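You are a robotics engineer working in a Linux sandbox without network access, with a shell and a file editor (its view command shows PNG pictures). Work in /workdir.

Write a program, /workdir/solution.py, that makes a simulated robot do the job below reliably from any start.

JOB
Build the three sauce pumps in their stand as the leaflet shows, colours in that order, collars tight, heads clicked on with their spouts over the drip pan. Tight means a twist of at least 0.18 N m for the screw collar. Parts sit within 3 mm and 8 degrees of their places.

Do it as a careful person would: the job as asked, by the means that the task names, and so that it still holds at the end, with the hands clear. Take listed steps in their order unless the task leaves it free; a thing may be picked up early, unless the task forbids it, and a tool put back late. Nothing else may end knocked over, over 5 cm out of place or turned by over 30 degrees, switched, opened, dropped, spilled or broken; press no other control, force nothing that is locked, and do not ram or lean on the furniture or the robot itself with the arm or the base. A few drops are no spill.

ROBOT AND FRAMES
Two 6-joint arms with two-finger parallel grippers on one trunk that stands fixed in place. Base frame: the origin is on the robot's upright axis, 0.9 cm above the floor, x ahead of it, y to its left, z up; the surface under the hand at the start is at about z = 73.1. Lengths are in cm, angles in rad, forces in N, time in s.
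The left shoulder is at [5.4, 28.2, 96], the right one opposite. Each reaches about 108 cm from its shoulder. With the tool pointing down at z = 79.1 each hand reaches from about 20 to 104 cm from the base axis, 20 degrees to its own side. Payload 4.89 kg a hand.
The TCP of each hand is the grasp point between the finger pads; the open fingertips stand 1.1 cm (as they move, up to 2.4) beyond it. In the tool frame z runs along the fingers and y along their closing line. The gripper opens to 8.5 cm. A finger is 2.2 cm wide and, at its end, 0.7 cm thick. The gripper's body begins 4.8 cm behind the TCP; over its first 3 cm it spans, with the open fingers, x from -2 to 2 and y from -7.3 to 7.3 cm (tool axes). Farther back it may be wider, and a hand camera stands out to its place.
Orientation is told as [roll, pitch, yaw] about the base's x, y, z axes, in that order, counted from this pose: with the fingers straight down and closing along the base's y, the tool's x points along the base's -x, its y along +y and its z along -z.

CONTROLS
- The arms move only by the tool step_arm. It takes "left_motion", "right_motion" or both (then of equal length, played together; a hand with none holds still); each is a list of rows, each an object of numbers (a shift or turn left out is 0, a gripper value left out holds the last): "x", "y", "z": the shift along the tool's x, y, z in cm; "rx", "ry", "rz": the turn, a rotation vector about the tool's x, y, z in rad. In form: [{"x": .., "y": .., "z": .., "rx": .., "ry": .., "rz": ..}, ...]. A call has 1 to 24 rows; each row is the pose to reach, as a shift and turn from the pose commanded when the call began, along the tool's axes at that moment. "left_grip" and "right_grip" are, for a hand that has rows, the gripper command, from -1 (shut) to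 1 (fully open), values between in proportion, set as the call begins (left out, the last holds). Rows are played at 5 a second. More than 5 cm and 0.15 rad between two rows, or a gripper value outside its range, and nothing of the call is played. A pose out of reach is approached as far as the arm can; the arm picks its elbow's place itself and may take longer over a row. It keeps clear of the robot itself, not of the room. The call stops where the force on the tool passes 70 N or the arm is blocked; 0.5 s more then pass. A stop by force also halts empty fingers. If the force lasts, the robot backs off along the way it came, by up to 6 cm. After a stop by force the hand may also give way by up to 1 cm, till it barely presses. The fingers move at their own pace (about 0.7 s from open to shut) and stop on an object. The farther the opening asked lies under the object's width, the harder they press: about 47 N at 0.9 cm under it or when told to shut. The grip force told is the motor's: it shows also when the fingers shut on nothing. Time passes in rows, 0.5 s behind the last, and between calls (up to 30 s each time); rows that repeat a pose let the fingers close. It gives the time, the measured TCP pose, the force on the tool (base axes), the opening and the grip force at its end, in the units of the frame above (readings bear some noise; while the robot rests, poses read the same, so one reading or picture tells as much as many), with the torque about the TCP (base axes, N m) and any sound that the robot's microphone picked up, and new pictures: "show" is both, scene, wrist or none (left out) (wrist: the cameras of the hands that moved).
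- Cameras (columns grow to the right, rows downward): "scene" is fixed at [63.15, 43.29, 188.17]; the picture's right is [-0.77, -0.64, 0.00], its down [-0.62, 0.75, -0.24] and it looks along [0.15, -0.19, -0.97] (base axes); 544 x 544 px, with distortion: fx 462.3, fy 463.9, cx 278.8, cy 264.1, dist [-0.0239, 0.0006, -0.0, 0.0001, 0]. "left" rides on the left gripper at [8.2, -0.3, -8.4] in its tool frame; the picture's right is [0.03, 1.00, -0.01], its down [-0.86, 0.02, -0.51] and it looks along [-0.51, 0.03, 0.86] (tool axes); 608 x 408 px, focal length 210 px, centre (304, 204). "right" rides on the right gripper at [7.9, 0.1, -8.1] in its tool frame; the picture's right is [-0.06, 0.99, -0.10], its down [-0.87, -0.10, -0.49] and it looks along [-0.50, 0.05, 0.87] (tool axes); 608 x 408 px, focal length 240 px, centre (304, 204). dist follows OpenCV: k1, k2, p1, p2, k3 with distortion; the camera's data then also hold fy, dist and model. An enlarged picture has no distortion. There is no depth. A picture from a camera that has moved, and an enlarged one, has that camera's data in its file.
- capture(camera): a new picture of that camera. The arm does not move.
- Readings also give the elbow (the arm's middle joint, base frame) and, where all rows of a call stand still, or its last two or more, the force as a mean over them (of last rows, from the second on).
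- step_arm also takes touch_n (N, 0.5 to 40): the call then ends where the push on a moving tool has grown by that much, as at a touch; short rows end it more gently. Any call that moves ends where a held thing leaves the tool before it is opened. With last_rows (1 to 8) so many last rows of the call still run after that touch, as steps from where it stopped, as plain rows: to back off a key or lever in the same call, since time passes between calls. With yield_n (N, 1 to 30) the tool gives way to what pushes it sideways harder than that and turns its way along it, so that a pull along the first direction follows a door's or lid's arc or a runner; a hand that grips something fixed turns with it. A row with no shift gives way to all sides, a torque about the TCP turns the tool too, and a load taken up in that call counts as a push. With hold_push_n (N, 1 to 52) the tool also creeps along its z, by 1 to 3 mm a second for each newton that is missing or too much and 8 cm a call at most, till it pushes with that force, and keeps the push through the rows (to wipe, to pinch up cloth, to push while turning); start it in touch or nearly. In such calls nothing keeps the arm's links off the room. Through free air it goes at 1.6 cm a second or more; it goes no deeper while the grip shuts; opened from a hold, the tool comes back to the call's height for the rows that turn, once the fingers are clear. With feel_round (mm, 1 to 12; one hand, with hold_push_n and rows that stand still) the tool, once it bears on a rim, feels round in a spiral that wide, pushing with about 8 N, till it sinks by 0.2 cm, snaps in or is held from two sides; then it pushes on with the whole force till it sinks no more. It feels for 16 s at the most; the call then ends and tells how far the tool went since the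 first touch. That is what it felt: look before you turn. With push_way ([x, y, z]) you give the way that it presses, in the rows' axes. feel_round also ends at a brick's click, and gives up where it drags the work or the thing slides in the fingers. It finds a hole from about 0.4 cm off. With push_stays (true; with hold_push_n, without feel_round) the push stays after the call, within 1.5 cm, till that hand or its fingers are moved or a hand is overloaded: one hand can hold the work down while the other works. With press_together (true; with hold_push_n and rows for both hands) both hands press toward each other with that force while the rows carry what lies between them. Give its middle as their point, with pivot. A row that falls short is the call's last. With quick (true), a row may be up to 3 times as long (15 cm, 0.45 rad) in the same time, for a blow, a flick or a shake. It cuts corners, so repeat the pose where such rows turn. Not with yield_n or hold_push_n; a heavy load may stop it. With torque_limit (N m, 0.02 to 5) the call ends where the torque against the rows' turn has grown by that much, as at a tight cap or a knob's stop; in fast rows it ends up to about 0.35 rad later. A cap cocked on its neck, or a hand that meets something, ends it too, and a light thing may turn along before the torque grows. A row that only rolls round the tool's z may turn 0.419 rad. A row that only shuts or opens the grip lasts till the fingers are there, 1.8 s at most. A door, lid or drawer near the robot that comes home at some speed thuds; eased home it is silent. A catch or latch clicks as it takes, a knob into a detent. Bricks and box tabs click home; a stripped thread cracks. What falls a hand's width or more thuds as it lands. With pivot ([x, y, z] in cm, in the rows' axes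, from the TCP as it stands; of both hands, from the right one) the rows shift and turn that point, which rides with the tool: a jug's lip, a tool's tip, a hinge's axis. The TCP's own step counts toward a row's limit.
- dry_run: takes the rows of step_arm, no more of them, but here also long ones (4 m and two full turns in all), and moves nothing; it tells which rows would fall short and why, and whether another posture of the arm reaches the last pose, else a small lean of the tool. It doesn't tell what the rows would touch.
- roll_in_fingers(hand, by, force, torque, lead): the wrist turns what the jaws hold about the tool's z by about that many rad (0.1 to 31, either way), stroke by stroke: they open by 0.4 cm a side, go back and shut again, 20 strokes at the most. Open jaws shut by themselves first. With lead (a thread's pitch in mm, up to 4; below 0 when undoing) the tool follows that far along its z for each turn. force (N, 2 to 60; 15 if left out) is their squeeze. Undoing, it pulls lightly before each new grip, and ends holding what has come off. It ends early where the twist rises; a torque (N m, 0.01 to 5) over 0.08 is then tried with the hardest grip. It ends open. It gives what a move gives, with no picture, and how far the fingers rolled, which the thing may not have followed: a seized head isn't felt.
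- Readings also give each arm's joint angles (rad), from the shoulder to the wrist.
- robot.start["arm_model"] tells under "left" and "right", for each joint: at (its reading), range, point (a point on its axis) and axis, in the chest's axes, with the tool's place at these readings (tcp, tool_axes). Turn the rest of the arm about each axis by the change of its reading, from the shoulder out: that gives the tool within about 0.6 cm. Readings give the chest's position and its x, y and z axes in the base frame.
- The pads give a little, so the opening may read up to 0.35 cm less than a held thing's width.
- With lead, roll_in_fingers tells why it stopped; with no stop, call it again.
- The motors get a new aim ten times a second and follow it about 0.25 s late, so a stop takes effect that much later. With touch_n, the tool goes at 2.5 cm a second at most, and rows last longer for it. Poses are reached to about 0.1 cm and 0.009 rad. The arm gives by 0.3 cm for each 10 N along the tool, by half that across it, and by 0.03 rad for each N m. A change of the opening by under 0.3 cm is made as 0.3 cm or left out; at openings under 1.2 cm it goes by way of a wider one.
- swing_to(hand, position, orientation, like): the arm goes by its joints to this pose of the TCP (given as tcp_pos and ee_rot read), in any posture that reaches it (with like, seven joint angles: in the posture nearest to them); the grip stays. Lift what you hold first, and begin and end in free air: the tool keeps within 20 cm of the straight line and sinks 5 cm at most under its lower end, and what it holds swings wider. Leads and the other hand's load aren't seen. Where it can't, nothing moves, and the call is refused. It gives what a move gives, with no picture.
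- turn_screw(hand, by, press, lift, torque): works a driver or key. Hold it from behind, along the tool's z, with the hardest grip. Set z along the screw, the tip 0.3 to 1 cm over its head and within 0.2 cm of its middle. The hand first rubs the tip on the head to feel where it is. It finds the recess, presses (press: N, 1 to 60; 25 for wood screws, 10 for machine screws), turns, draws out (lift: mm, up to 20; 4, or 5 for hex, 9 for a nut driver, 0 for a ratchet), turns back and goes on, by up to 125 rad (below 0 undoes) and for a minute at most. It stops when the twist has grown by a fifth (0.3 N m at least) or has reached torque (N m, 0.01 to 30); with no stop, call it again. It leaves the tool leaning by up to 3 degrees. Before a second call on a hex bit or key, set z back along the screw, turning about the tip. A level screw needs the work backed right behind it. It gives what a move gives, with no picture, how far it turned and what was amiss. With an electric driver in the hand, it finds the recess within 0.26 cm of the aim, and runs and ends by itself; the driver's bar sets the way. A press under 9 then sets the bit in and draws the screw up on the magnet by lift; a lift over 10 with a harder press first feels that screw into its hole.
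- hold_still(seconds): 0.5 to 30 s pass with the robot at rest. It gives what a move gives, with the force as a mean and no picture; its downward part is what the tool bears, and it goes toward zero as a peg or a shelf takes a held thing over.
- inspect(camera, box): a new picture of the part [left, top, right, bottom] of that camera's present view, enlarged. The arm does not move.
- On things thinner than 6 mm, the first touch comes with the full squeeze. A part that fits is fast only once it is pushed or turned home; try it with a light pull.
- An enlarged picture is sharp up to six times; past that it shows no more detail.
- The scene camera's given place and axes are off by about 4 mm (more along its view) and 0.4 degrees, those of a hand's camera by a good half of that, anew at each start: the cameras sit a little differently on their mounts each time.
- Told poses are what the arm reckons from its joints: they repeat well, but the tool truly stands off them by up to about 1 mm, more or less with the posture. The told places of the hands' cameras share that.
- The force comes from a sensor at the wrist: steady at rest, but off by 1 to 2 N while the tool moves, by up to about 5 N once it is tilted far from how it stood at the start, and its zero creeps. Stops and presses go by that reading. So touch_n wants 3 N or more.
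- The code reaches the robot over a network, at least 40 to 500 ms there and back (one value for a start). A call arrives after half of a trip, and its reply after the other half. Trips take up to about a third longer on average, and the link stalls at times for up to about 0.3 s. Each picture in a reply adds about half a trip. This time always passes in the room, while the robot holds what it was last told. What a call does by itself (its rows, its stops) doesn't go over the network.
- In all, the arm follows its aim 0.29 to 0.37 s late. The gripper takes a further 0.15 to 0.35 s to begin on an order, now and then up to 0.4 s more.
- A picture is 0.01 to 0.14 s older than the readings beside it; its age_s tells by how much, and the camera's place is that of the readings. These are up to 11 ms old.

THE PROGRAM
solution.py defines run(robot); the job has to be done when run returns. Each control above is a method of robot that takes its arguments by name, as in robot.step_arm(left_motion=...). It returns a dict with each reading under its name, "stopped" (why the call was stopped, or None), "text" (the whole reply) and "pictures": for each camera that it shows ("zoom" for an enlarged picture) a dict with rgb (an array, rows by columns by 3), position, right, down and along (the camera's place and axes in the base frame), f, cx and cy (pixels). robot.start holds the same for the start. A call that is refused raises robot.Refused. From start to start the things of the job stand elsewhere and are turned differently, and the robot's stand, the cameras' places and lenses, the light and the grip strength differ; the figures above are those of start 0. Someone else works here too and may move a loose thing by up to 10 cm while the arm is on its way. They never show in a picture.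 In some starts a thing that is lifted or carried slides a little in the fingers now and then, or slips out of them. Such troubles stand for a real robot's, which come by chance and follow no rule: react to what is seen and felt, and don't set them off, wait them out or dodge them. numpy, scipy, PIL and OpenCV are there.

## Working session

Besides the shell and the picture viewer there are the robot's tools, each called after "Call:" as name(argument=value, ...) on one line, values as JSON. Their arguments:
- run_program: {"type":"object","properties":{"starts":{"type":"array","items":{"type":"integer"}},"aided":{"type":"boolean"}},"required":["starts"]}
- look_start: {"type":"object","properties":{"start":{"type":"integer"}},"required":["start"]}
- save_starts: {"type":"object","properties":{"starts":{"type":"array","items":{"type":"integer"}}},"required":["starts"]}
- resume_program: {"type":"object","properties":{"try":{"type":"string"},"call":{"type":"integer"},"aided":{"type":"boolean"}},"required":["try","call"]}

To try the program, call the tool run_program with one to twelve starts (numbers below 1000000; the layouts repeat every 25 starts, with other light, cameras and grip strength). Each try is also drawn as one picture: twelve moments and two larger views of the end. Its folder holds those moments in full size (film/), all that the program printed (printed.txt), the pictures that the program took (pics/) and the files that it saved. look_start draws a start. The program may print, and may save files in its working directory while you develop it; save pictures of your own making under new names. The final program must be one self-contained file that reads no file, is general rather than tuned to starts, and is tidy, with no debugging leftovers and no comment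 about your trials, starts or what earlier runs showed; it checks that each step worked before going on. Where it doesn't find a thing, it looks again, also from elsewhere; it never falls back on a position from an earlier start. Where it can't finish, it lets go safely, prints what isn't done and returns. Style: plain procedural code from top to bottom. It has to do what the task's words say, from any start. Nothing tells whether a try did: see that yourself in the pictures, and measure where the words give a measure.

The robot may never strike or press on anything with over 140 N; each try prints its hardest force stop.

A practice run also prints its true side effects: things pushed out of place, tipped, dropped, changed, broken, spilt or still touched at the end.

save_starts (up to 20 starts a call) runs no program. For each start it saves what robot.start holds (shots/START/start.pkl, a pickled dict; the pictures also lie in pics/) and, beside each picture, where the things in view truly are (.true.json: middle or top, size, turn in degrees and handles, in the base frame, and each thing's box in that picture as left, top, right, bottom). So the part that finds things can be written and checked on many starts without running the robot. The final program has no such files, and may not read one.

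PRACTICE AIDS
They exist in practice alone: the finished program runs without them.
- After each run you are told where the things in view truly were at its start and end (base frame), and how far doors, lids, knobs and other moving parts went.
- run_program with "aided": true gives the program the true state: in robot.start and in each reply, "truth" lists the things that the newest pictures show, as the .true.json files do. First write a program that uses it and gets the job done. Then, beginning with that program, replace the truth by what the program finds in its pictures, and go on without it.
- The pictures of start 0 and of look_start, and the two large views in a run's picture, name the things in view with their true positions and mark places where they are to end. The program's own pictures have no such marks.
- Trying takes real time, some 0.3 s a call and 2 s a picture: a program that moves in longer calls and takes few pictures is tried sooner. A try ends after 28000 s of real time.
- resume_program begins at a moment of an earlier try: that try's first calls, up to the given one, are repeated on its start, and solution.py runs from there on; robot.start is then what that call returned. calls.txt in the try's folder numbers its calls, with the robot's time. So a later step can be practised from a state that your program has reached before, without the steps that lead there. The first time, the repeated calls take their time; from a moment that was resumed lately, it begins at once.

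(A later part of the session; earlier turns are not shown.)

```bash
cd /workdir; cat src/10_frames.py src/25_things.py src/27_pumps.py
```

```text
# ----------------------------------------------------------------------------
# Frames
# ----------------------------------------------------------------------------

def frame(axes, origin):
    pose = np.eye(4)
    pose[:3, :3], pose[:3, 3] = axes, origin
    return pose


def shift(x=0.0, y=0.0, z=0.0):
    return frame(np.eye(3), (x, y, z))


def spin(x=0.0, y=0.0, z=0.0):
    """The pose that turns by this rotation vector."""
    return frame(cv2.Rodrigues(np.array([x, y, z], float))[0], (0, 0, 0))


def turn_of(pose):
    """The rotation vector of a pose."""
    return Rotation.from_matrix(pose[:3, :3]).as_rotvec()


def yaw_of(pose):
    return math.atan2(pose[1, 0], pose[0, 0])


def inverse(pose):
    return frame(pose[:3, :3].T, -pose[:3, :3].T @ pose[:3, 3])


def apply(pose, points):
    return np.asarray(points, float) @ pose[:3, :3].T + pose[:3, 3]


def length(vector):
    return float(np.linalg.norm(vector))


def unit(vectors):
    return vectors / (np.linalg.norm(vectors, axis=-1, keepdims=True) + 1e-12)


def apart(one, two):
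    """The distance and the angle between two poses."""
    return length(one[:3, 3] - two[:3, 3]), length(turn_of(inverse(one) @ two))


def cheapest(costs):
    return np.unravel_index(costs.argmin(), costs.shape)


def turns(count):
    """So many even turns about z."""
    return np.array([spin(z=math.tau * k / count) for k in range(count)])


UP = np.array([0.0, 0.0, 1.0])
DOWN = spin(y=math.pi)


# ----------------------------------------------------------------------------
# The things, at their design size; the true scale is measured on the stand
# ----------------------------------------------------------------------------

SIGNS = (-1, 1)
POCKETS = (-8.0, 0.0, 8.0)
RACK_HOLES = (-5.5, 0.0, 5.5)
SLOTS = (-3.5, 0.0, 3.5)
SHEET = shift(z=0.5) @ spin(x=math.pi / 3)


def stand_shape():
    """x runs to the right as seen from the tray, y from the tray to the pockets."""
    solids = [box(-12.5, 12.5, -7.6, 7.6, 0, 0.5), box(-12.5, 12.5, -7.6, -7.27, 0.5, 1.55),
              box(-12.5, 12.5, -1.65, -1.3, 0.5, 1.55)]
    wall = ((3.4, 0.5), (3.4, 5.0), (3.1, 5.0), (2.8, 4.2), (2.8, 0.5))
    divider = ((2.78, 0.5), (2.78, 4.2), (3.1, 5.0), (4.9, 5.0), (5.22, 4.2), (5.22, 0.5))
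    end = ((10.78, 0.5), (10.78, 4.2), (11.1, 5.0), (12.5, 5.0), (12.5, 0.5))
    lip = ((-0.28, 0.5), (-0.28, 3.7), (-0.51, 4.2), (-0.56, 4.2), (-0.56, 0.5))
    for sign in SIGNS:
        solids.append([(x, 3.55 + sign * y, z) for x in (-12.5, 12.5) for y, z in wall])
        solids += [[(sign * x, y, z) for y in (0.75, 6.35) for x, z in profile]
                   for profile in (divider, end)]
        solids.append(box(sign * 12.1, sign * 12.5, -7.27, -1.65, 0.5, 1.55))
        for middle in POCKETS:
            solids.append(box(middle + sign * 3.1, middle + sign * 3.4, -0.28, 0.15, 0.5, 4.2))
            solids.append([(middle + sign * x, y, z) for x in (2.6, 3.4) for y, z in lip])
    solids += [box(middle - 3.1, middle + 3.1, -0.28, 0.15, 0.5, 2.7) for middle in POCKETS]
    return make_shape(solids, spacing=0.35)


def plate_shape():
    return make_shape([box(-3, 3, -0.15, 0.15, 0, 4.2)], spacing=0.15)


def plates_shape():
    """What shows of the three name plates in their block."""
    return make_shape([box(-3, 3, y - 0.15, y + 0.15, 1.75, 4.75) for y in sorted(SLOTS, key=abs)])


def pan_shape():
    return make_shape([rounded(11.92, 2.62, 0.45, (0.2, 0), (0, 0.2), (0, 2.0))], spacing=0.35)


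def bottle_shape():
    body = rounded(2.69, 2.69, 0.63, (0.61, 0), (0.32, 0.09), (0.09, 0.35), (0, 0.7),
                   (0, 8.84), (0.05, 9.08), (0.18, 9.29), (0.38, 9.42), (0.61, 9.47))
    neck = lathe((1.57, 9.47), (1.57, 11.0), (1.47, 11.1))
    return make_shape([body, neck], [(ring(1.14, 11.1), UP)])


def barrel_shape():
    return make_shape([lathe((0.375, 5.56), (1.05, 6.8), (1.05, 9.55)),
                       lathe((0.375, 0), (0.375, 5.56)), lathe((1.56, 9.55), (1.56, 9.9)),
                       lathe((1.05, 9.9), (1.05, 11.1))], [(ring(0.78, 11.1), UP)])


def seal_shape():
    """The black lower end of a plunger."""
    return make_shape([lathe((0.72, 0), (0.72, 1.93))])


def plunger_shape():
    return make_shape([lathe((0.6, 1.93), (0.6, 7.35), (0.48, 7.5))] + seal_shape().solids,
                      [(ring(0.72, 1.93)[k:k + 2], ring(1, 0)[k]) for k in range(32)], spacing=0.15)


def collar_shape():
    return make_shape([lathe((2.08, 0), (2.08, 1.77), (1.48, 2.05)),
                       lathe((1.48, 2.05), (1.48, 3.0), (1.38, 3.1))], [(ring(0.65, 3.1), UP)])


def head_shape():
    """The spout points along -y."""
    return make_shape([lathe((1.48, 1.04), (1.59, 2.43), (0.95, 2.6), (0.1, 2.7)),
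                       lathe((1.48, 0), (1.48, 1.04)), rod((0, -1, 1.74), (0, -6.52, 1.74), 0.43),
                       rod((0, -6.52, 1.74), (0, -7.36, 0.64), 0.4)])


def rack_shape():
    """The plungers stand along x; the tall bridge lies toward +y."""
    solids = [box(-9, 9, -2.27, 8.5, 0, 0.5), box(-9, 9, -2, 2, 0.5, 3),
              box(-9, 9, 3.5, 8.5, 9.7, 10.2)]
    solids += [box(sign * 9, sign * 8.3, 3.5, 8.5, 0.5, 9.7) for sign in SIGNS]
    holes = [(ring(radius, z, x, y, 16), UP)
             for x in RACK_HOLES for radius, y, z in ((0.825, 0, 3), (1.2, 6, 10.2))]
    return make_shape(solids, holes, spacing=0.4)


def block_shape():
    """The slotted block in which the name plates stand."""
    teeth = [box(-2.48, 2.48, sign * near, sign * far, 0.55, 1.75)
             for sign in SIGNS for near, far in ((0.2, 3.3), (3.7, 5.45))]
    return make_shape([box(-2.48, 2.48, -5.45, 5.45, 0, 0.55)] + teeth)


def leaflet_shape():
    """A board that leans back toward +y, with the lines between its panels."""
    lines = [((x, 0.8, 0), (x, 27.5, 0)) for x in np.linspace(-20.5, 20.5, 6)]
    lines += [((-20.5, y, 0), (20.5, y, 0)) for y in (0.8, 14.15, 27.5)]
    return make_shape([apply(SHEET, box(-21.5, 21.5, 0, 30.7, -0.1, 0))],
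                      [(apply(SHEET, line), SHEET[:3, 2]) for line in lines], spacing=0.8)


def pads_shape(opening):
    """The two finger pads, in the tool frame."""
    tip, half = fingertip(opening), opening / 2
    profile = [(1.1, tip - 3.74)] + [(0.6 + 0.5 * math.cos(a), tip - 0.5 + 0.5 * math.sin(a))
                                     for a in np.linspace(0, math.pi / 2, 6)]
    return make_shape([[(side * x, sign * y, z) for side in SIGNS for x, z in profile
                        for y in (half, half + 0.665)] for sign in SIGNS],
                      [([(1.1, sign * (half + 0.15), tip - back) for back in (0.5, 3.74)],
                        (1, 0, 0)) for sign in SIGNS], spacing=0.15)


# For each kind: its shape, its tint, how many turns about z look alike (0: any), and the ways
# it rests on the table, as (tilt about x, turn about its own z), the steadiest first.
STANDING, LYING, UPSIDE_DOWN = (0, 0), (math.pi / 2, 0), (math.pi, 0)
KINDS = {
    "pan": (pan_shape, "black", 2, [STANDING]),
    "stand": (stand_shape, "grey", 1, [STANDING]),
    "leaflet": (leaflet_shape, "white", 1, [STANDING]),
    "rack": (rack_shape, "grey", 1, [STANDING]),
    "bottle": (bottle_shape, "vivid", 4, [STANDING, LYING]),
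    "plate": (plate_shape, "vivid", 2, [LYING, STANDING, (math.pi / 2, math.pi / 2)]),
    "plates": (plates_shape, "vivid", 2, [STANDING]),
    "block": (block_shape, "any", 2, [STANDING]),
    "head": (head_shape, "vivid", 1, [STANDING, (1.53, 1.42), (1.53, -1.42), (3.05, 0)]),
    "collar": (collar_shape, "black", 0, [STANDING, LYING, UPSIDE_DOWN]),
    "barrel": (barrel_shape, "grey", 0, [(1.455, 0)]),
    "plunger": (plunger_shape, "grey", 0, [(1.59, 0)]),
    "seal": (seal_shape, "black", 0, []),
}


@cache
def design(kind):
    return KINDS[kind][0]()


def new_thing(world, kind, pose, hue=None):
    return SimpleNamespace(kind=kind, shape=sized(design(kind), world.scale), tint=KINDS[kind][1],
                           pose=pose, parts=[], hue=hue, colour=None, pump=None, fast=False,
                           home=None, misses=[])


def place(thing, pose):
    """Give a thing a new pose; the parts that it holds go along."""
    for part in thing.parts:
        place(part, pose @ inverse(thing.pose) @ part.pose)
    thing.pose = pose


def family(thing):
    """A thing with all that it holds."""
    return [thing] + [member for part in thing.parts for member in family(part)] if thing else []


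def twin(thing):
    """A copy of a thing and its parts, to try poses with."""
    return SimpleNamespace(**{**vars(thing), "parts": [twin(part) for part in thing.parts]})


def detach(world, part):
    for thing in world.things:
        thing.parts = without(thing.parts, part)


def middle_of(thing):
    return apply(thing.pose, thing.shape.middle)


def lowest(thing, pose):
    """The height of a thing's underside in a pose."""
    return min(pose[2, 3], apply(pose, thing.shape.corners)[:, 2].min())


def rests_of(world, thing):
    """The poses in which a thing rests on the table with its middle over the origin."""
    poses = [spin(x=tilt) @ spin(z=turn) @ shift(*-thing.shape.middle)
             for tilt, turn in KINDS[thing.kind][3]]
    return np.array([shift(z=world.table - lowest(thing, pose)) @ pose for pose in poses])


def settle(world, thing):
    """Of a thing's alike poses, take the nearest to rest; if it is near, make it exactly that."""
    alike = thing.pose @ turns(KINDS[thing.kind][2] or 360)
    ups = rests_of(world, thing)[:, 2, :3] @ alike[:, :3, :3].transpose(0, 2, 1)
    turn, rest = cheapest(-ups[..., 2].round(6))
    place(thing, alike[turn])
    middle = shift(*middle_of(thing))
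    pose = middle @ spin(*np.cross(ups[turn, rest], UP)) @ inverse(middle) @ thing.pose
    if ups[turn, rest, 2] > 0.997 and abs(lowest(thing, pose) - world.table) < 0.25:
        place(thing, shift(z=world.table - lowest(thing, pose)) @ pose)


def keep_level(thing, before):
    """Give a thing the height and the slant that it had before, at its new place and turn."""
    middle = apply(before, thing.shape.middle)
    turn = spin(z=yaw_of(thing.pose @ inverse(before)))
    place(thing, shift(*middle_of(thing)[:2], middle[2]) @ turn @ shift(*-middle) @ before)


def all_of(world, kind):
    return [thing for thing in world.things if thing.kind == kind]


def stand_of(world):
    return all_of(world, "stand")[0]


def among(world, things):
    """The world as it would be with only these things."""
    return SimpleNamespace(**{**vars(world), "things": things})


def without(things, *left_out):
    return [thing for thing in things if all(thing is not other for other in left_out)]


# ----------------------------------------------------------------------------
# Where the parts belong
# ----------------------------------------------------------------------------

# The leaflet's steps in their order: each kind's place in the stand (y, z), how far above that it
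# first meets its counterpart, what it is lined up with, and the pushes that may take it home.
STEPS = {
    "plate": (-0.08, 2.52, 1.68, "stand", (5,)),
    "pan": (-4.46, 0.72, 0.85, "stand", (5,)),
    "bottle": (3.55, 0.74, 4.26, "stand", (8,)),
    "barrel": (3.55, 2.27, 9.55, "bottle", (8, 16)),
    "plunger": (3.55, 9.95, 3.42, "barrel", (20, 30, 40, 50)),
    "collar": (3.55, 10.7, 6.75, "barrel", (8,)),
    "head": (3.55, 16.18, 1.27, "collar", (14, 20, 26, 33, 41, 50)),
}
THREAD, PITCH = 0.96, 0.38
TWIST = 0.3


def holder_of(world, part):
    return next(thing for thing in all_of(world, STEPS[part.kind][3])
                if thing.kind == "stand" or thing.pump == part.pump)


def place_of(world, part, near=None):
    """Where a part belongs; of the turns that look alike, the one nearest to a pose."""
    y, z = STEPS[part.kind][:2]
    pose = stand_of(world).pose @ shift(*np.multiply((POCKETS[part.pump], y, z), world.scale))
    if holder_of(world, part).kind != "stand":
        pose[:2, 3] = holder_of(world, part).pose[:2, 3]
    order = KINDS[part.kind][2] or 360
    turn = yaw_of(inverse(pose) @ (part.pose if near is None else near))
    return pose @ spin(z=round(turn * order / math.tau) * math.tau / order)


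def height_of(world, part):
    """How high a part is above its place."""
    return part.pose[2, 3] - place_of(world, part)[2, 3]


def nooks(world, part):
    """The poses in which a part may have dropped into any of the pumps."""
    if part.pump is None:
        return []
    y, z, depth = STEPS[part.kind][:3]
    return [stand_of(world).pose @ shift(*np.multiply((x, y, z + rise), world.scale))
            for x in POCKETS for rise in (0, THREAD, depth - 0.2)]
```

Call:
run_program(starts=[200,203,205,208,210,212])

```text
start 200: the program ran to its end; ended at 1640 s after 464 calls; force stops 0; side effects: none; picture: runs/027_start200/film.png
truly, at the start (base frame, cm): pump stand middle [90.2, 24.9, 75.5], turned 123.0 degrees; pump bottle middle [73.8, 72.5, 78.5], turned 102.0 degrees; pump barrel middle [106.5, 48.8, 74.1], turned 92.0 degrees; pump plunger middle [94.0, 61.5, 77.2], turned 73.0 degrees; name plate middle [95.6, -13.0, 75.7], turned -76.0 degrees; pump bottle middle [72.3, 53.9, 78.5], turned 16.0 degrees; pump barrel middle [79.6, 59.5, 74.1], turned 140.0 degrees; pump plunger middle [91.9, 56.6, 77.2], turned 16.0 degrees; name plate middle [92.5, -14.5, 75.7], turned -75.0 degrees; pump bottle middle [71.8, 40.8, 78.5], turned -34.0 degrees; pump barrel middle [82.5, 45.8, 74.1], turned -178.0 degrees; pump plunger middle [89.8, 51.7, 77.2], turned 37.0 degrees; name plate middle [89.3, -15.4, 75.7], turned -75.0 degrees; drip pan middle [71.1, 23.9, 74.1], turned -93.0 degrees; screw collar middle [64.9, -1.9, 74.6], turned -111.0 degrees; pump head middle [91.1, 5.5, 74.4], turned 80.0 degrees
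truly, at the end (base frame, cm): pump stand middle [76.0, 18.0, 75.5], turned -89.0 degrees; pump bottle middle [79.5, 25.8, 79.2], turned 91.0 degrees; name plate middle [75.9, 25.8, 77.6], turned -90.0 degrees; pump bottle middle [79.6, 18.0, 79.2], turned 2.0 degrees; pump plunger middle [79.5, 18.0, 86.3], turned 34.0 degrees; name plate middle [76.0, 18.1, 77.6], turned -90.0 degrees; pump bottle middle [79.7, 10.3, 79.2], turned 0.0 degrees; pump plunger middle [79.5, 25.8, 86.3], turned 51.0 degrees; name plate middle [76.1, 10.3, 77.6], turned -90.0 degrees; drip pan middle [71.8, 18.0, 74.8], turned 91.0 degrees; screw collar middle [79.5, 25.8, 84.9], turned 170.0 degrees; pump head middle [76.6, 25.7, 90.0], turned -89.0 degrees; screw collar middle [79.6, 18.0, 84.9], turned -97.0 degrees; pump head middle [76.5, 17.9, 90.0], turned -89.0 degrees; screw collar middle [79.7, 10.3, 84.9], turned 75.0 degrees; pump head middle [76.7, 10.3, 90.0], turned -90.0 degrees
The three pumps are built.

start 203: the program ran to its end; ended at 1505 s after 486 calls; force stops 0; side effects: none; picture: runs/027_start203/film.png
truly, at the start (base frame, cm): pump stand middle [85.9, 15.2, 77.3], turned 168.0 degrees; pump bottle middle [69.3, 54.3, 80.2], turned 157.0 degrees; pump barrel middle [78.0, 37.2, 75.9], turned 83.0 degrees; pump plunger middle [89.7, 52.5, 79.0], turned -119.0 degrees; name plate middle [86.1, -18.2, 77.5], turned -95.0 degrees; pump bottle middle [79.4, 44.9, 80.2], turned -39.0 degrees; pump barrel middle [92.1, 31.0, 75.9], turned 158.0 degrees; pump plunger middle [90.0, 47.3, 79.0], turned -101.0 degrees; name plate middle [82.8, -17.9, 77.5], turned -95.0 degrees; pump bottle middle [68.2, 46.9, 80.2], turned -14.0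 degrees; pump barrel middle [102.3, 27.0, 75.9], turned -86.0 degrees; pump plunger middle [90.2, 42.2, 79.0], turned 67.0 degrees; name plate middle [89.4, -18.5, 77.5], turned -95.0 degrees; drip pan middle [69.3, 18.5, 75.9], turned -96.0 degrees; screw collar middle [62.5, 12.2, 76.4], turned -131.0 degrees; pump head middle [85.8, -0.8, 76.2], turned 19.0 degrees
truly, at the end (base frame, cm): pump stand middle [80.0, 18.0, 77.3], turned -90.0 degrees; pump bottle middle [83.4, 25.5, 81.0], turned 91.0 degrees; pump plunger middle [83.4, 10.4, 87.8], turned -138.0 degrees; name plate middle [79.9, 25.6, 79.4], turned -90.0 degrees; pump bottle middle [83.4, 18.0, 81.0], turned -89.0 degrees; pump barrel middle [83.4, 18.0, 82.4], turned 99.0 degrees; pump plunger middle [83.4, 18.1, 87.8], turned -116.0 degrees; name plate middle [79.9, 17.9, 79.4], turned -90.0 degrees; pump bottle middle [83.4, 10.5, 81.0], turned -90.0 degrees; name plate middle [79.9, 10.5, 79.4], turned 91.0 degrees; drip pan middle [76.0, 18.0, 76.7], turned -90.0 degrees; screw collar middle [83.4, 18.0, 86.5], turned 10.0 degrees; pump head middle [80.5, 25.5, 91.5], turned -89.0 degrees; screw collar middle [83.4, 25.5, 86.5], turned -145.0 degrees; pump head middle [80.5, 18.0, 91.5], turned -89.0 degrees; screw collar middle [83.4, 10.5, 86.5], turned -64.0 degrees
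the plate slipped out of the fingers; trying again
The three pumps are built.

start 205: the program ran to its end; ended at 1478 s after 477 calls; force stops 0; side effects: none; picture: runs/027_start205/film.png
truly, at the start (base frame, cm): pump stand middle [93.8, 25.8, 76.2], turned 94.0 degrees; pump bottle middle [72.8, 45.3, 79.1], turned 34.0 degrees; pump barrel middle [80.7, 63.8, 74.7], turned 160.0 degrees; pump plunger middle [91.5, 62.3, 77.9], turned 4.0 degrees; name plate middle [88.0, -15.0, 76.4], turned -126.0 degrees; pump bottle middle [96.4, 75.7, 79.1], turned 178.0 degrees; pump barrel middle [93.7, 45.4, 74.7], turned -85.0 degrees; pump plunger middle [91.0, 56.9, 77.9], turned -24.0 degrees; name plate middle [90.7, -17.0, 76.4], turned -126.0 degrees; pump bottle middle [82.8, 53.0, 79.1], turned -163.0 degrees; pump barrel middle [79.6, 78.5, 74.7], turned 73.0 degrees; pump plunger middle [90.5, 51.6, 77.9], turned 38.0 degrees; name plate middle [85.2, -13.0, 76.4], turned -126.0 degrees; drip pan middle [77.8, 25.6, 74.7], turned -85.0 degrees; screw collar middle [70.3, -15.0, 75.2], turned -75.0 degrees; pump head middle [68.3, 18.0, 75.0], turned -164.0 degrees
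truly, at the end (base frame, cm): pump stand middle [86.0, 28.2, 76.2], turned -90.0 degrees; pump bottle middle [89.6, 36.0, 79.9], turned -2.0 degrees; pump plunger middle [89.6, 20.3, 87.0], turned 4.0 degrees; name plate middle [86.0, 36.0, 78.3], turned -90.0 degrees; pump bottle middle [89.6, 28.1, 79.9], turned -89.0 degrees; pump barrel middle [89.5, 20.3, 81.4], turned 23.0 degrees; pump plunger middle [89.6, 28.1, 87.0], turned -20.0 degrees; name plate middle [86.0, 28.2, 78.3], turned -90.0 degrees; pump bottle middle [89.5, 20.3, 79.9], turned 179.0 degrees; pump plunger middle [89.7, 36.0, 87.0], turned 53.0 degrees; name plate middle [85.9, 20.4, 78.3], turned -90.0 degrees; drip pan middle [81.7, 28.1, 75.5], turned 89.0 degrees; screw collar middle [89.6, 36.0, 85.7], turned 5.0 degrees; pump head middle [86.7, 36.0, 90.8], turned -90.0 degrees; screw collar middle [89.5, 20.3, 85.7], turned -7.0 degrees; pump head middle [86.6, 28.1, 90.8], turned -91.0 degrees
the barrel slipped out of the fingers; trying again
the fingers did not get the head; trying again
The three pumps are built.

start 208: the program ran to its end; ended at 1678 s after 482 calls; force stops 0; side effects: none; picture: runs/027_start208/film.png
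truly, at the start (base frame, cm): pump stand middle [87.9, 16.5, 76.9], turned -94.0 degrees; pump bottle middle [66.4, 42.3, 79.7], turned -100.0 degrees; pump barrel middle [75.4, 40.1, 75.5], turned -12.0 degrees; pump plunger middle [90.2, 50.6, 78.5], turned 141.0 degrees; name plate middle [91.7, -18.5, 77.1], turned -104.0 degrees; pump bottle middle [69.8, 53.5, 79.7], turned -109.0 degrees; pump barrel middle [84.0, 56.1, 75.5], turned -119.0 degrees; pump plunger middle [87.5, 46.2, 78.5], turned -161.0 degrees; name plate middle [95.0, -18.8, 77.1], turned -104.0 degrees; pump bottle middle [64.2, -4.9, 79.7], turned -87.0 degrees; pump barrel middle [61.9, 49.4, 75.5], turned 101.0 degrees; pump plunger middle [84.8, 41.9, 78.5], turned -130.0 degrees; name plate middle [88.7, -17.2, 77.1], turned -104.0 degrees; drip pan middle [69.1, 15.5, 75.5], turned -65.0 degrees; screw collar middle [77.9, -7.9, 76.0], turned 133.0 degrees; pump head middle [81.9, -3.1, 75.8], turned 82.0 degrees
truly, at the end (base frame, cm): pump stand middle [78.0, 16.0, 76.9], turned -90.0 degrees; pump bottle middle [81.4, 23.5, 80.5], turned -90.0 degrees; pump plunger middle [81.4, 8.5, 87.2], turned 156.0 degrees; name plate middle [78.0, 23.5, 78.9], turned -91.0 degrees; pump bottle middle [81.4, 16.1, 80.5], turned -90.0 degrees; pump plunger middle [81.5, 16.1, 87.2], turned -145.0 degrees; name plate middle [78.0, 16.1, 78.9], turned -90.0 degrees; pump bottle middle [81.4, 8.5, 80.5], turned 179.0 degrees; name plate middle [78.0, 8.7, 78.9], turned -90.0 degrees; drip pan middle [74.1, 15.9, 76.2], turned -90.0 degrees; screw collar middle [81.4, 8.5, 85.9], turned -123.0 degrees; pump head middle [78.5, 23.4, 90.8], turned -90.0 degrees; screw collar middle [81.4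, 23.5, 85.9], turned -34.0 degrees; pump head middle [78.7, 16.1, 90.8], turned -90.0 degrees; screw collar middle [81.4, 16.1, 85.9], turned -35.0 degrees; pump head middle [78.5, 8.5, 90.8], turned -90.0 degrees
the pan slipped out of the fingers; trying again
the pan is not where it was seen; trying again
The three pumps are built.

start 210: the program ran to its end; ended at 1819 s after 536 calls; force stops 0; side effects: none; picture: runs/027_start210/film.png
truly, at the start (base frame, cm): pump stand middle [88.9, 6.1, 76.3], turned 176.0 degrees; pump bottle middle [76.6, 38.1, 79.2], turned 67.0 degrees; pump barrel middle [70.4, 52.4, 74.9], turned -24.0 degrees; pump plunger middle [86.0, 48.0, 78.0], turned 136.0 degrees; name plate middle [92.6, -17.9, 76.5], turned -95.0 degrees; pump bottle middle [66.2, 38.6, 79.2], turned 163.0 degrees; pump barrel middle [98.7, 25.8, 74.9], turned -121.0 degrees; pump plunger middle [87.0, 42.8, 78.0], turned 122.0 degrees; name plate middle [89.3, -17.9, 76.5], turned -93.0 degrees; pump bottle middle [101.3, 49.1, 79.2], turned 69.0 degrees; pump barrel middle [81.4, 60.9, 74.9], turned -8.0 degrees; pump plunger middle [88.0, 37.6, 78.0], turned 82.0 degrees; name plate middle [96.0, -18.3, 76.5], turned -93.0 degrees; drip pan middle [69.7, 18.2, 74.9], turned 88.0 degrees; screw collar middle [67.2, -8.3, 75.4], turned -55.0 degrees; pump head middle [77.1, -12.0, 75.2], turned -168.0 degrees
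truly, at the end (base frame, cm): pump stand middle [78.0, 14.0, 76.3], turned -90.0 degrees; pump bottle middle [81.4, 21.6, 80.0], turned 91.0 degrees; pump plunger middle [81.5, 14.0, 87.0], turned 119.0 degrees; name plate middle [77.9, 21.7, 78.4], turned -90.0 degrees; pump bottle middle [81.5, 14.0, 80.0], turned -180.0 degrees; pump barrel middle [81.4, 6.3, 81.4], turned 146.0 degrees; pump plunger middle [81.4, 21.6, 87.0], turned 94.0 degrees; name plate middle [77.9, 14.1, 78.4], turned -90.0 degrees; pump bottle middle [81.5, 6.3, 80.0], turned 89.0 degrees; pump plunger middle [81.5, 6.3, 87.0], turned 55.0 degrees; name plate middle [77.9, 6.4, 78.4], turned -90.0 degrees; drip pan middle [73.8, 14.0, 75.6], turned 90.0 degrees; screw collar middle [81.5, 14.0, 85.6], turned 5.0 degrees; pump head middle [78.5, 21.6, 90.7], turned -90.0 degrees; screw collar middle [81.4, 21.6, 85.6], turned -114.0 degrees; pump head middle [78.5, 14.0, 90.6], turned -89.0 degrees
the collar is not where it was seen; trying again
the pan slipped out of the fingers; trying again
the barrel slipped out of the fingers; trying again
The three pumps are built.

start 212: the program ran to its end; ended at 1572 s after 480 calls; force stops 0; side effects: none; picture: runs/027_start212/film.png
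truly, at the start (base frame, cm): pump stand middle [83.8, 16.4, 76.8], turned -111.0 degrees; pump bottle middle [78.0, 35.6, 79.8], turned 5.0 degrees; pump barrel middle [81.3, 46.3, 75.3], turned -178.0 degrees; pump plunger middle [91.4, 57.1, 78.5], turned 92.0 degrees; name plate middle [76.7, -12.9, 77.0], turned -112.0 degrees; pump bottle middle [72.7, 51.0, 79.8], turned -105.0 degrees; pump barrel middle [61.5, 50.9, 75.3], turned 151.0 degrees; pump plunger middle [89.2, 52.2, 78.5], turned 6.0 degrees; name plate middle [80.2, -13.4, 77.0], turned -113.0 degrees; pump bottle middle [87.7, 35.9, 79.8], turned -19.0 degrees; pump barrel middle [96.9, 28.8, 75.3], turned 35.0 degrees; pump plunger middle [87.0, 47.2, 78.5], turned -44.0 degrees; name plate middle [83.1, -15.5, 77.0], turned -112.0 degrees; drip pan middle [67.9, 22.8, 75.3], turned -88.0 degrees; screw collar middle [68.8, -2.7, 75.9], turned -159.0 degrees; pump head middle [103.9, -18.6, 75.7], turned 5.0 degrees
truly, at the end (base frame, cm): pump stand middle [81.8, 16.1, 76.8], turned -90.0 degrees; pump bottle middle [85.4, 23.9, 80.6], turned 0.0 degrees; pump plunger middle [85.4, 8.2, 87.8], turned 113.0 degrees; name plate middle [81.7, 23.9, 79.0], turned -90.0 degrees; pump bottle middle [85.4, 16.0, 80.6], turned -90.0 degrees; pump plunger middle [85.3, 16.0, 87.8], turned 20.0 degrees; name plate middle [81.7, 16.1, 79.0], turned -90.0 degrees; pump bottle middle [85.4, 8.2, 80.6], turned -1.0 degrees; pump plunger middle [85.4, 23.9, 87.7], turned -29.0 degrees; name plate middle [81.8, 8.3, 79.0], turned -90.0 degrees; drip pan middle [77.5, 16.0, 76.1], turned -90.0 degrees; screw collar middle [85.4, 16.0, 86.4], turned 100.0 degrees; pump head middle [82.4, 23.9, 91.6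], turned -90.0 degrees; screw collar middle [85.4, 8.2, 86.4], turned -136.0 degrees; pump head middle [82.3, 16.0, 91.6], turned -90.0 degrees; screw collar middle [85.4, 23.9, 86.4], turned 148.0 degrees
the fingers did not get the head; trying again
The three pumps are built.
```

View /workdir/runs/027_start205/film.png

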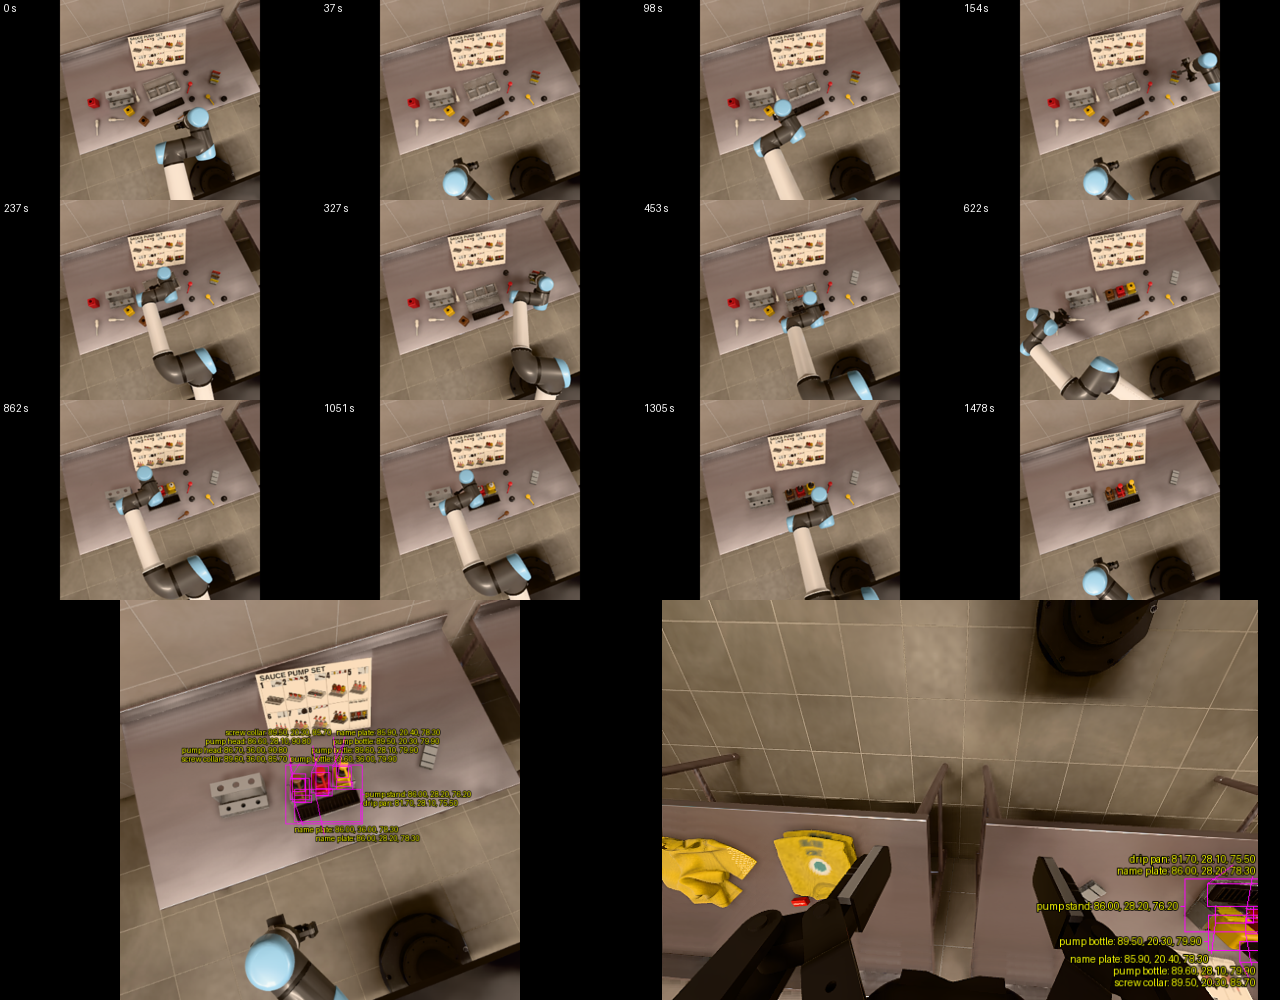

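Call:
run_program(starts=[13,14,15,16,17,18])

```text
start 13: the program ran to its end; ended at 1320 s after 437 calls; force stops 0; side effects: none; picture: runs/028_start13/film.png
truly, at the start (base frame, cm): pump stand middle [91.3, 22.4, 75.6], turned -67.0 degrees; pump bottle middle [85.6, 63.0, 78.5], turned 7.0 degrees; pump barrel middle [74.0, 54.5, 74.2], turned -98.0 degrees; pump plunger middle [86.8, 51.0, 77.3], turned -32.0 degrees; name plate middle [78.5, -9.5, 75.8], turned -63.0 degrees; pump bottle middle [75.4, 65.9, 78.5], turned 166.0 degrees; pump barrel middle [68.8, 48.6, 74.2], turned 87.0 degrees; pump plunger middle [87.9, 46.0, 77.3], turned 62.0 degrees; name plate middle [81.6, -8.4, 75.8], turned -62.0 degrees; pump bottle middle [72.5, 39.9, 78.5], turned -56.0 degrees; pump barrel middle [94.6, 64.0, 74.2], turned -18.0 degrees; pump plunger middle [88.9, 41.0, 77.3], turned -13.0 degrees; name plate middle [75.6, -10.9, 75.8], turned -63.0 degrees; drip pan middle [70.4, 23.7, 74.2], turned -92.0 degrees; screw collar middle [96.7, 3.7, 74.7], turned -110.0 degrees; pump head middle [62.6, 16.5, 74.6], turned -6.0 degrees
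truly, at the end (base frame, cm): pump stand middle [84.0, 19.9, 75.6], turned -90.0 degrees; pump bottle middle [87.4, 27.4, 79.2], turned -1.0 degrees; pump plunger middle [87.3, 12.5, 86.0], turned -61.0 degrees; name plate middle [83.9, 27.4, 77.7], turned -91.0 degrees; pump bottle middle [87.3, 19.9, 79.2], turned 180.0 degrees; name plate middle [83.9, 19.9, 77.7], turned -91.0 degrees; pump bottle middle [87.3, 12.5, 79.2], turned -91.0 degrees; pump plunger middle [87.3, 20.0, 86.0], turned -29.0 degrees; name plate middle [83.9, 12.5, 77.7], turned -90.0 degrees; drip pan middle [79.8, 19.8, 75.0], turned -91.0 degrees; screw collar middle [87.3, 12.5, 84.7], turned -36.0 degrees; pump head middle [84.5, 27.4, 89.6], turned -90.0 degrees; screw collar middle [87.4, 27.4, 84.7], turned -63.0 degrees; pump head middle [84.5, 20.0, 89.6], turned -91.0 degrees; screw collar middle [87.3, 19.9, 84.7], turned 8.0 degrees; pump head middle [84.4, 12.6, 89.5], turned -91.0 degrees
The three pumps are built.

start 14: the program ran to its end; ended at 2322 s after 573 calls; force stops 0; side effects: none; picture: runs/028_start14/film.png
truly, at the start (base frame, cm): pump stand middle [92.4, 10.0, 76.3], turned 25.0 degrees; pump bottle middle [78.2, 55.0, 79.3], turned 34.0 degrees; pump barrel middle [102.0, 54.5, 74.8], turned -74.0 degrees; pump plunger middle [86.2, 45.0, 78.0], turned -105.0 degrees; name plate middle [89.9, -13.8, 76.5], turned -70.0 degrees; pump bottle middle [80.5, 31.8, 79.3], turned 84.0 degrees; pump barrel middle [95.0, 25.8, 74.8], turned -43.0 degrees; pump plunger middle [87.4, 39.8, 78.0], turned 36.0 degrees; name plate middle [86.7, -15.0, 76.5], turned -70.0 degrees; pump bottle middle [75.9, 39.3, 79.3], turned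 -5.0 degrees; pump barrel middle [79.3, 20.6, 74.8], turned -150.0 degrees; pump plunger middle [88.6, 34.5, 78.0], turned 160.0 degrees; name plate middle [83.6, -16.6, 76.5], turned -70.0 degrees; drip pan middle [72.6, 8.0, 74.8], turned -102.0 degrees; screw collar middle [72.6, -31.5, 75.3], turned -18.0 degrees; pump head middle [99.2, -14.7, 75.1], turned 29.0 degrees
truly, at the end (base frame, cm): pump stand middle [79.9, 12.0, 76.3], turned -90.0 degrees; pump bottle middle [83.5, 19.9, 80.1], turned 1.0 degrees; pump plunger middle [83.4, 19.9, 87.2], turned -123.0 degrees; name plate middle [79.8, 19.9, 78.4], turned -90.0 degrees; pump bottle middle [83.5, 12.0, 80.1], turned 91.0 degrees; pump barrel middle [83.5, 12.0, 81.5], turned -28.0 degrees; pump plunger middle [83.6, 12.0, 87.2], turned 14.0 degrees; name plate middle [79.9, 12.1, 78.4], turned -90.0 degrees; pump bottle middle [83.6, 4.2, 80.1], turned 2.0 degrees; pump barrel middle [83.4, 19.9, 81.5], turned 125.0 degrees; pump plunger middle [83.6, 4.3, 87.2], turned 129.0 degrees; name plate middle [80.0, 4.2, 78.4], turned -90.0 degrees; drip pan middle [75.7, 12.0, 75.6], turned -90.0 degrees; screw collar middle [83.5, 19.9, 85.9], turned 83.0 degrees; pump head middle [80.4, 19.9, 91.0], turned -90.0 degrees; screw collar middle [83.6, 4.2, 85.9], turned -65.0 degrees
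a collar is not home; trying again
The three pumps are built.

start 15: the program ran to its end; ended at 1580 s after 461 calls; force stops 0; side effects: none; picture: runs/028_start15/film.png
truly, at the start (base frame, cm): pump stand middle [82.8, -6.2, 76.6], turned 104.0 degrees; pump bottle middle [107.3, 17.1, 79.4], turned -175.0 degrees; pump barrel middle [79.4, 26.1, 75.2], turned -172.0 degrees; pump plunger middle [87.9, 34.0, 78.2], turned -63.0 degrees; name plate middle [76.4, -38.7, 76.8], turned -73.0 degrees; pump bottle middle [73.5, 48.5, 79.4], turned 10.0 degrees; pump barrel middle [92.0, 9.1, 75.2], turned 55.0 degrees; pump plunger middle [87.1, 29.0, 78.2], turned 149.0 degrees; name plate middle [73.3, -39.6, 76.8], turned -73.0 degrees; pump bottle middle [69.1, 26.1, 79.4], turned -127.0 degrees; pump barrel middle [100.9, 6.9, 75.2], turned -125.0 degrees; pump plunger middle [86.3, 24.0, 78.2], turned 36.0 degrees; name plate middle [70.2, -40.6, 76.8], turned -73.0 degrees; drip pan middle [67.7, -6.1, 75.2], turned -72.0 degrees; screw collar middle [59.5, -2.0, 75.7], turned 120.0 degrees; pump head middle [83.5, -27.0, 75.5], turned 38.0 degrees
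truly, at the end (base frame, cm): pump stand middle [76.0, -2.0, 76.6], turned -90.0 degrees; pump bottle middle [79.4, 5.5, 80.2], turned 180.0 degrees; pump barrel middle [79.3, 5.5, 81.5], turned 50.0 degrees; pump plunger middle [79.4, -9.4, 86.9], turned -81.0 degrees; name plate middle [75.9, 5.5, 78.6], turned -90.0 degrees; pump bottle middle [79.3, -2.0, 80.2], turned -92.0 degrees; pump barrel middle [79.4, -2.0, 81.5], turned 92.0 degrees; pump plunger middle [79.4, -2.0, 86.9], turned 134.0 degrees; name plate middle [75.9, -1.9, 78.6], turned -90.0 degrees; pump bottle middle [79.4, -9.3, 80.2], turned 178.0 degrees; pump plunger middle [79.4, 5.5, 86.9], turned 23.0 degrees; name plate middle [76.0, -9.3, 78.6], turned -90.0 degrees; drip pan middle [72.0, -2.0, 75.9], turned -90.0 degrees; screw collar middle [79.4, 5.5, 85.6], turned 127.0 degrees; pump head middle [76.5, 5.5, 90.5], turned -89.0 degrees; screw collar middle [79.4, -9.3, 85.6], turned 86.0 degrees
the barrel slipped out of the fingers; trying again
The three pumps are built.

start 16: the program ran to its end; ended at 1868 s after 573 calls; force stops 0; side effects: none; picture: runs/028_start16/film.png
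truly, at the start (base frame, cm): pump stand middle [89.7, 26.8, 76.4], turned 106.0 degrees; pump bottle middle [63.8, 30.7, 79.4], turned 175.0 degrees; pump barrel middle [102.4, 62.9, 74.9], turned 106.0 degrees; pump plunger middle [84.4, 58.3, 78.2], turned 175.0 degrees; name plate middle [84.3, -15.0, 76.6], turned -85.0 degrees; pump bottle middle [83.4, 68.2, 79.4], turned 68.0 degrees; pump barrel middle [80.1, 51.1, 74.9], turned -6.0 degrees; pump plunger middle [85.2, 53.0, 78.2], turned -13.0 degrees; name plate middle [80.8, -15.3, 76.6], turned -85.0 degrees; pump bottle middle [73.4, 56.8, 79.4], turned -14.0 degrees; pump barrel middle [99.5, 51.9, 74.9], turned -150.0 degrees; pump plunger middle [86.0, 47.6, 78.2], turned 156.0 degrees; name plate middle [87.7, -14.7, 76.6], turned -85.0 degrees; drip pan middle [68.7, 12.2, 74.9], turned 116.0 degrees; screw collar middle [68.2, -21.2, 75.5], turned -98.0 degrees; pump head middle [80.5, -6.5, 75.3], turned 64.0 degrees
truly, at the end (base frame, cm): pump stand middle [83.9, 26.1, 76.4], turned -90.0 degrees; pump bottle middle [87.5, 33.9, 80.2], turned -179.0 degrees; pump plunger middle [87.5, 18.1, 87.4], turned -32.0 degrees; name plate middle [83.9, 34.0, 78.6], turned -90.0 degrees; pump bottle middle [87.5, 26.1, 80.2], turned 88.0 degrees; pump plunger middle [87.5, 26.0, 87.4], turned 157.0 degrees; name plate middle [83.9, 26.1, 78.6], turned -91.0 degrees; pump bottle middle [87.5, 18.1, 80.2], turned -1.0 degrees; name plate middle [83.8, 18.2, 78.6], turned -90.0 degrees; drip pan middle [79.5, 26.0, 75.7], turned 89.0 degrees; screw collar middle [87.5, 33.9, 86.1], turned -73.0 degrees; pump head middle [84.5, 33.9, 91.3], turned -90.0 degrees; screw collar middle [87.5, 26.1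, 86.1], turned -76.0 degrees; pump head middle [84.4, 26.0, 91.2], turned -90.0 degrees; screw collar middle [87.5, 18.1, 86.1], turned -6.0 degrees; pump head middle [84.4, 18.1, 91.2], turned -90.0 degrees
the bottle is askew in the fingers; trying again
the barrel slipped out of the fingers; trying again
the barrel slipped out of the fingers; trying again
the rack slipped out of the fingers; trying again
The three pumps are built.

start 17: the program ran to its end; ended at 1698 s after 493 calls; force stops 0; side effects: none; picture: runs/028_start17/film.png
truly, at the start (base frame, cm): pump stand middle [89.7, 26.4, 77.3], turned -179.0 degrees; pump bottle middle [75.3, 65.9, 80.2], turned -128.0 degrees; pump barrel middle [105.8, 40.8, 75.8], turned 24.0 degrees; pump plunger middle [90.3, 51.2, 78.9], turned 176.0 degrees; name plate middle [87.6, -22.5, 77.4], turned -99.0 degrees; pump bottle middle [76.9, 46.4, 80.2], turned 53.0 degrees; pump barrel middle [70.6, 37.3, 75.8], turned -31.0 degrees; pump plunger middle [91.0, 45.9, 78.9], turned -171.0 degrees; name plate middle [84.2, -21.9, 77.4], turned -99.0 degrees; pump bottle middle [81.4, 57.8, 80.2], turned -3.0 degrees; pump barrel middle [109.3, 50.9, 75.8], turned 90.0 degrees; pump plunger middle [91.8, 40.6, 78.9], turned 2.0 degrees; name plate middle [80.9, -21.4, 77.4], turned -99.0 degrees; drip pan middle [68.3, 14.8, 75.8], turned -98.0 degrees; screw collar middle [99.4, 2.8, 76.3], turned 138.0 degrees; pump head middle [82.4, 3.3, 76.1], turned -124.0 degrees
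truly, at the end (base frame, cm): pump stand middle [84.1, 22.0, 77.3], turned -90.0 degrees; pump bottle middle [87.5, 29.8, 81.0], turned -179.0 degrees; pump plunger middle [87.7, 14.3, 88.0], turned 152.0 degrees; name plate middle [83.9, 29.8, 79.4], turned -90.0 degrees; pump bottle middle [87.5, 22.0, 81.0], turned 0.0 degrees; pump plunger middle [87.5, 22.0, 88.0], turned -174.0 degrees; name plate middle [84.0, 21.9, 79.4], turned -89.0 degrees; pump bottle middle [87.7, 14.3, 81.0], turned 1.0 degrees; name plate middle [84.0, 14.2, 79.4], turned -90.0 degrees; drip pan middle [79.7, 21.8, 76.6], turned -90.0 degrees; screw collar middle [87.7, 14.3, 86.7], turned -49.0 degrees; pump head middle [84.6, 29.8, 91.8], turned -90.0 degrees; screw collar middle [87.5, 29.8, 86.7], turned -54.0 degrees; pump head middle [84.5, 22.0, 91.8], turned -90.0 degrees; screw collar middle [87.5, 22.0, 86.7], turned 69.0 degrees; pump head middle [84.7, 14.4, 91.7], turned -91.0 degrees
the barrel slipped out of the fingers; trying again
The three pumps are built.

start 18: the program ran to its end; ended at 1662 s after 526 calls; force stops 0; side effects: none; picture: runs/028_start18/film.png
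truly, at the start (base frame, cm): pump stand middle [88.2, 16.4, 75.7], turned 172.0 degrees; pump bottle middle [89.6, 38.3, 78.7], turned -102.0 degrees; pump barrel middle [81.9, 53.4, 74.2], turned -38.0 degrees; pump plunger middle [93.3, 59.9, 77.4], turned -154.0 degrees; name plate middle [80.2, -12.0, 75.9], turned -109.0 degrees; pump bottle middle [71.5, 49.3, 78.7], turned -30.0 degrees; pump barrel middle [96.1, 39.6, 74.2], turned -30.0 degrees; pump plunger middle [93.6, 54.5, 77.4], turned -43.0 degrees; name plate middle [76.3, -12.5, 75.9], turned -109.0 degrees; pump bottle middle [70.0, 71.7, 78.7], turned 51.0 degrees; pump barrel middle [81.6, 40.8, 74.2], turned 10.0 degrees; pump plunger middle [94.0, 49.1, 77.4], turned 130.0 degrees; name plate middle [83.1, -14.0, 75.9], turned -108.0 degrees; drip pan middle [83.0, 29.5, 74.2], turned 176.0 degrees; screw collar middle [66.4, 29.1, 74.7], turned -109.0 degrees; pump head middle [97.1, -26.7, 74.5], turned 81.0 degrees
truly, at the end (base frame, cm): pump stand middle [76.0, 10.1, 75.7], turned -90.0 degrees; pump bottle middle [79.6, 17.9, 79.5], turned -89.0 degrees; pump plunger middle [79.6, 2.2, 86.6], turned -172.0 degrees; name plate middle [75.9, 17.9, 77.8], turned -90.0 degrees; pump bottle middle [79.6, 10.0, 79.5], turned -90.0 degrees; pump plunger middle [79.6, 10.0, 86.6], turned -71.0 degrees; name plate middle [76.0, 10.1, 77.8], turned -90.0 degrees; pump bottle middle [79.5, 2.2, 79.5], turned 0.0 degrees; pump barrel middle [79.6, 2.2, 80.9], turned 90.0 degrees; name plate middle [75.9, 2.2, 77.8], turned -90.0 degrees; drip pan middle [71.6, 10.1, 75.0], turned -90.0 degrees; screw collar middle [79.6, 17.9, 85.2], turned -46.0 degrees; pump head middle [76.6, 17.9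, 90.4], turned -90.0 degrees; screw collar middle [79.5, 2.2, 85.2], turned -150.0 degrees; pump head middle [76.5, 10.0, 90.4], turned -90.0 degrees; screw collar middle [79.6, 10.0, 85.2], turned 50.0 degrees
the fingers did not get the pan; trying again
the plunger slipped out of the fingers; trying again
The three pumps are built.
```

```bash
cd /workdir; ls runs/028_start14; ls runs/028_start14/film; ls runs/028_start14/pics | wc -l; ls runs/028_start14/pics | tail -8; tail -12 runs/028_start14/calls.txt | cut -c1-200; grep -n -i "roll_in" runs/028_start14/calls.txt | cut -c1-400
```

```text
calls.txt
film
film.png
pics
printed.txt
solution.py
00_0s.png
01_48s.png
02_107s.png
03_216s.png
04_350s.png
05_493s.png
06_769s.png
07_1009s.png
08_1296s.png
09_1662s.png
10_1947s.png
11_2322s.png
254
629_zoom.json
629_zoom.png
631_zoom.json
631_zoom.png
633_zoom.json
633_zoom.png
635_zoom.json
635_zoom.png
562 2289.5 s inspect
563 2294.4 s step_arm
564 2294.8 s inspect
565 2300.0 s step_arm
566 2300.4 s inspect
567 2305.4 s step_arm
568 2305.8 s inspect
569 2310.1 s step_arm
570 2310.5 s inspect
571 2315.4 s step_arm
572 2315.8 s inspect
573 2321.4 s step_arm
371:371 1229.1 s roll_in_fingers
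403:403 1378.3 s roll_in_fingers
404:404 1432.0 s roll_in_fingers
405:405 1456.9 s roll_in_fingers
408:408 1519.7 s roll_in_fingers
409:409 1573.6 s roll_in_fingers
410:410 1598.8 s roll_in_fingers
413:413 1661.6 s roll_in_fingers
414:414 1714.9 s roll_in_fingers
415:415 1740.0 s roll_in_fingers
433:433 1845.1 s roll_in_fingers
477:477 2044.7 s roll_in_fingers
```

```bash
cd /workdir; cat > fin.py <<'EOF'
import sys, glob, cv2, numpy as np, json, os
rows=[]
for d in sys.argv[1:]:
    ps=sorted(glob.glob(d+'/pics/*.png'))
    best=(0,None)
    for p in ps[15:75]:
        im=cv2.imread(p); g=cv2.cvtColor(im,cv2.COLOR_BGR2GRAY)
        j=p[:-4]+'.json'
        s=(g[100:300,200:400]>np.percentile(g,50)+25).mean()*np.abs(cv2.Laplacian(g[100:300,200:400],cv2.CV_32F)).mean()
        if s>best[0]: best=(s,p)
    a=cv2.imread(best[1]); b=cv2.imread(ps[-1]); c=cv2.imread(ps[-2])
    ims=[cv2.resize(x,(456,306),interpolation=cv2.INTER_AREA) for x in (a,c,b)]
    r=np.hstack(ims); cv2.putText(r,os.path.basename(d),(5,20),0,.6,(0,255,0),2); rows.append(r)
cv2.imwrite('tmp/fin.png',np.vstack(rows))
EOF
python3 fin.py runs/028_start13 runs/028_start14 runs/028_start15; cp tmp/fin.png tmp/fin_a.png;  python3 fin.py runs/028_start16 runs/028_start17 runs/028_start18; cp tmp/fin.png tmp/fin_b.png
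```

```text
(no output)
```

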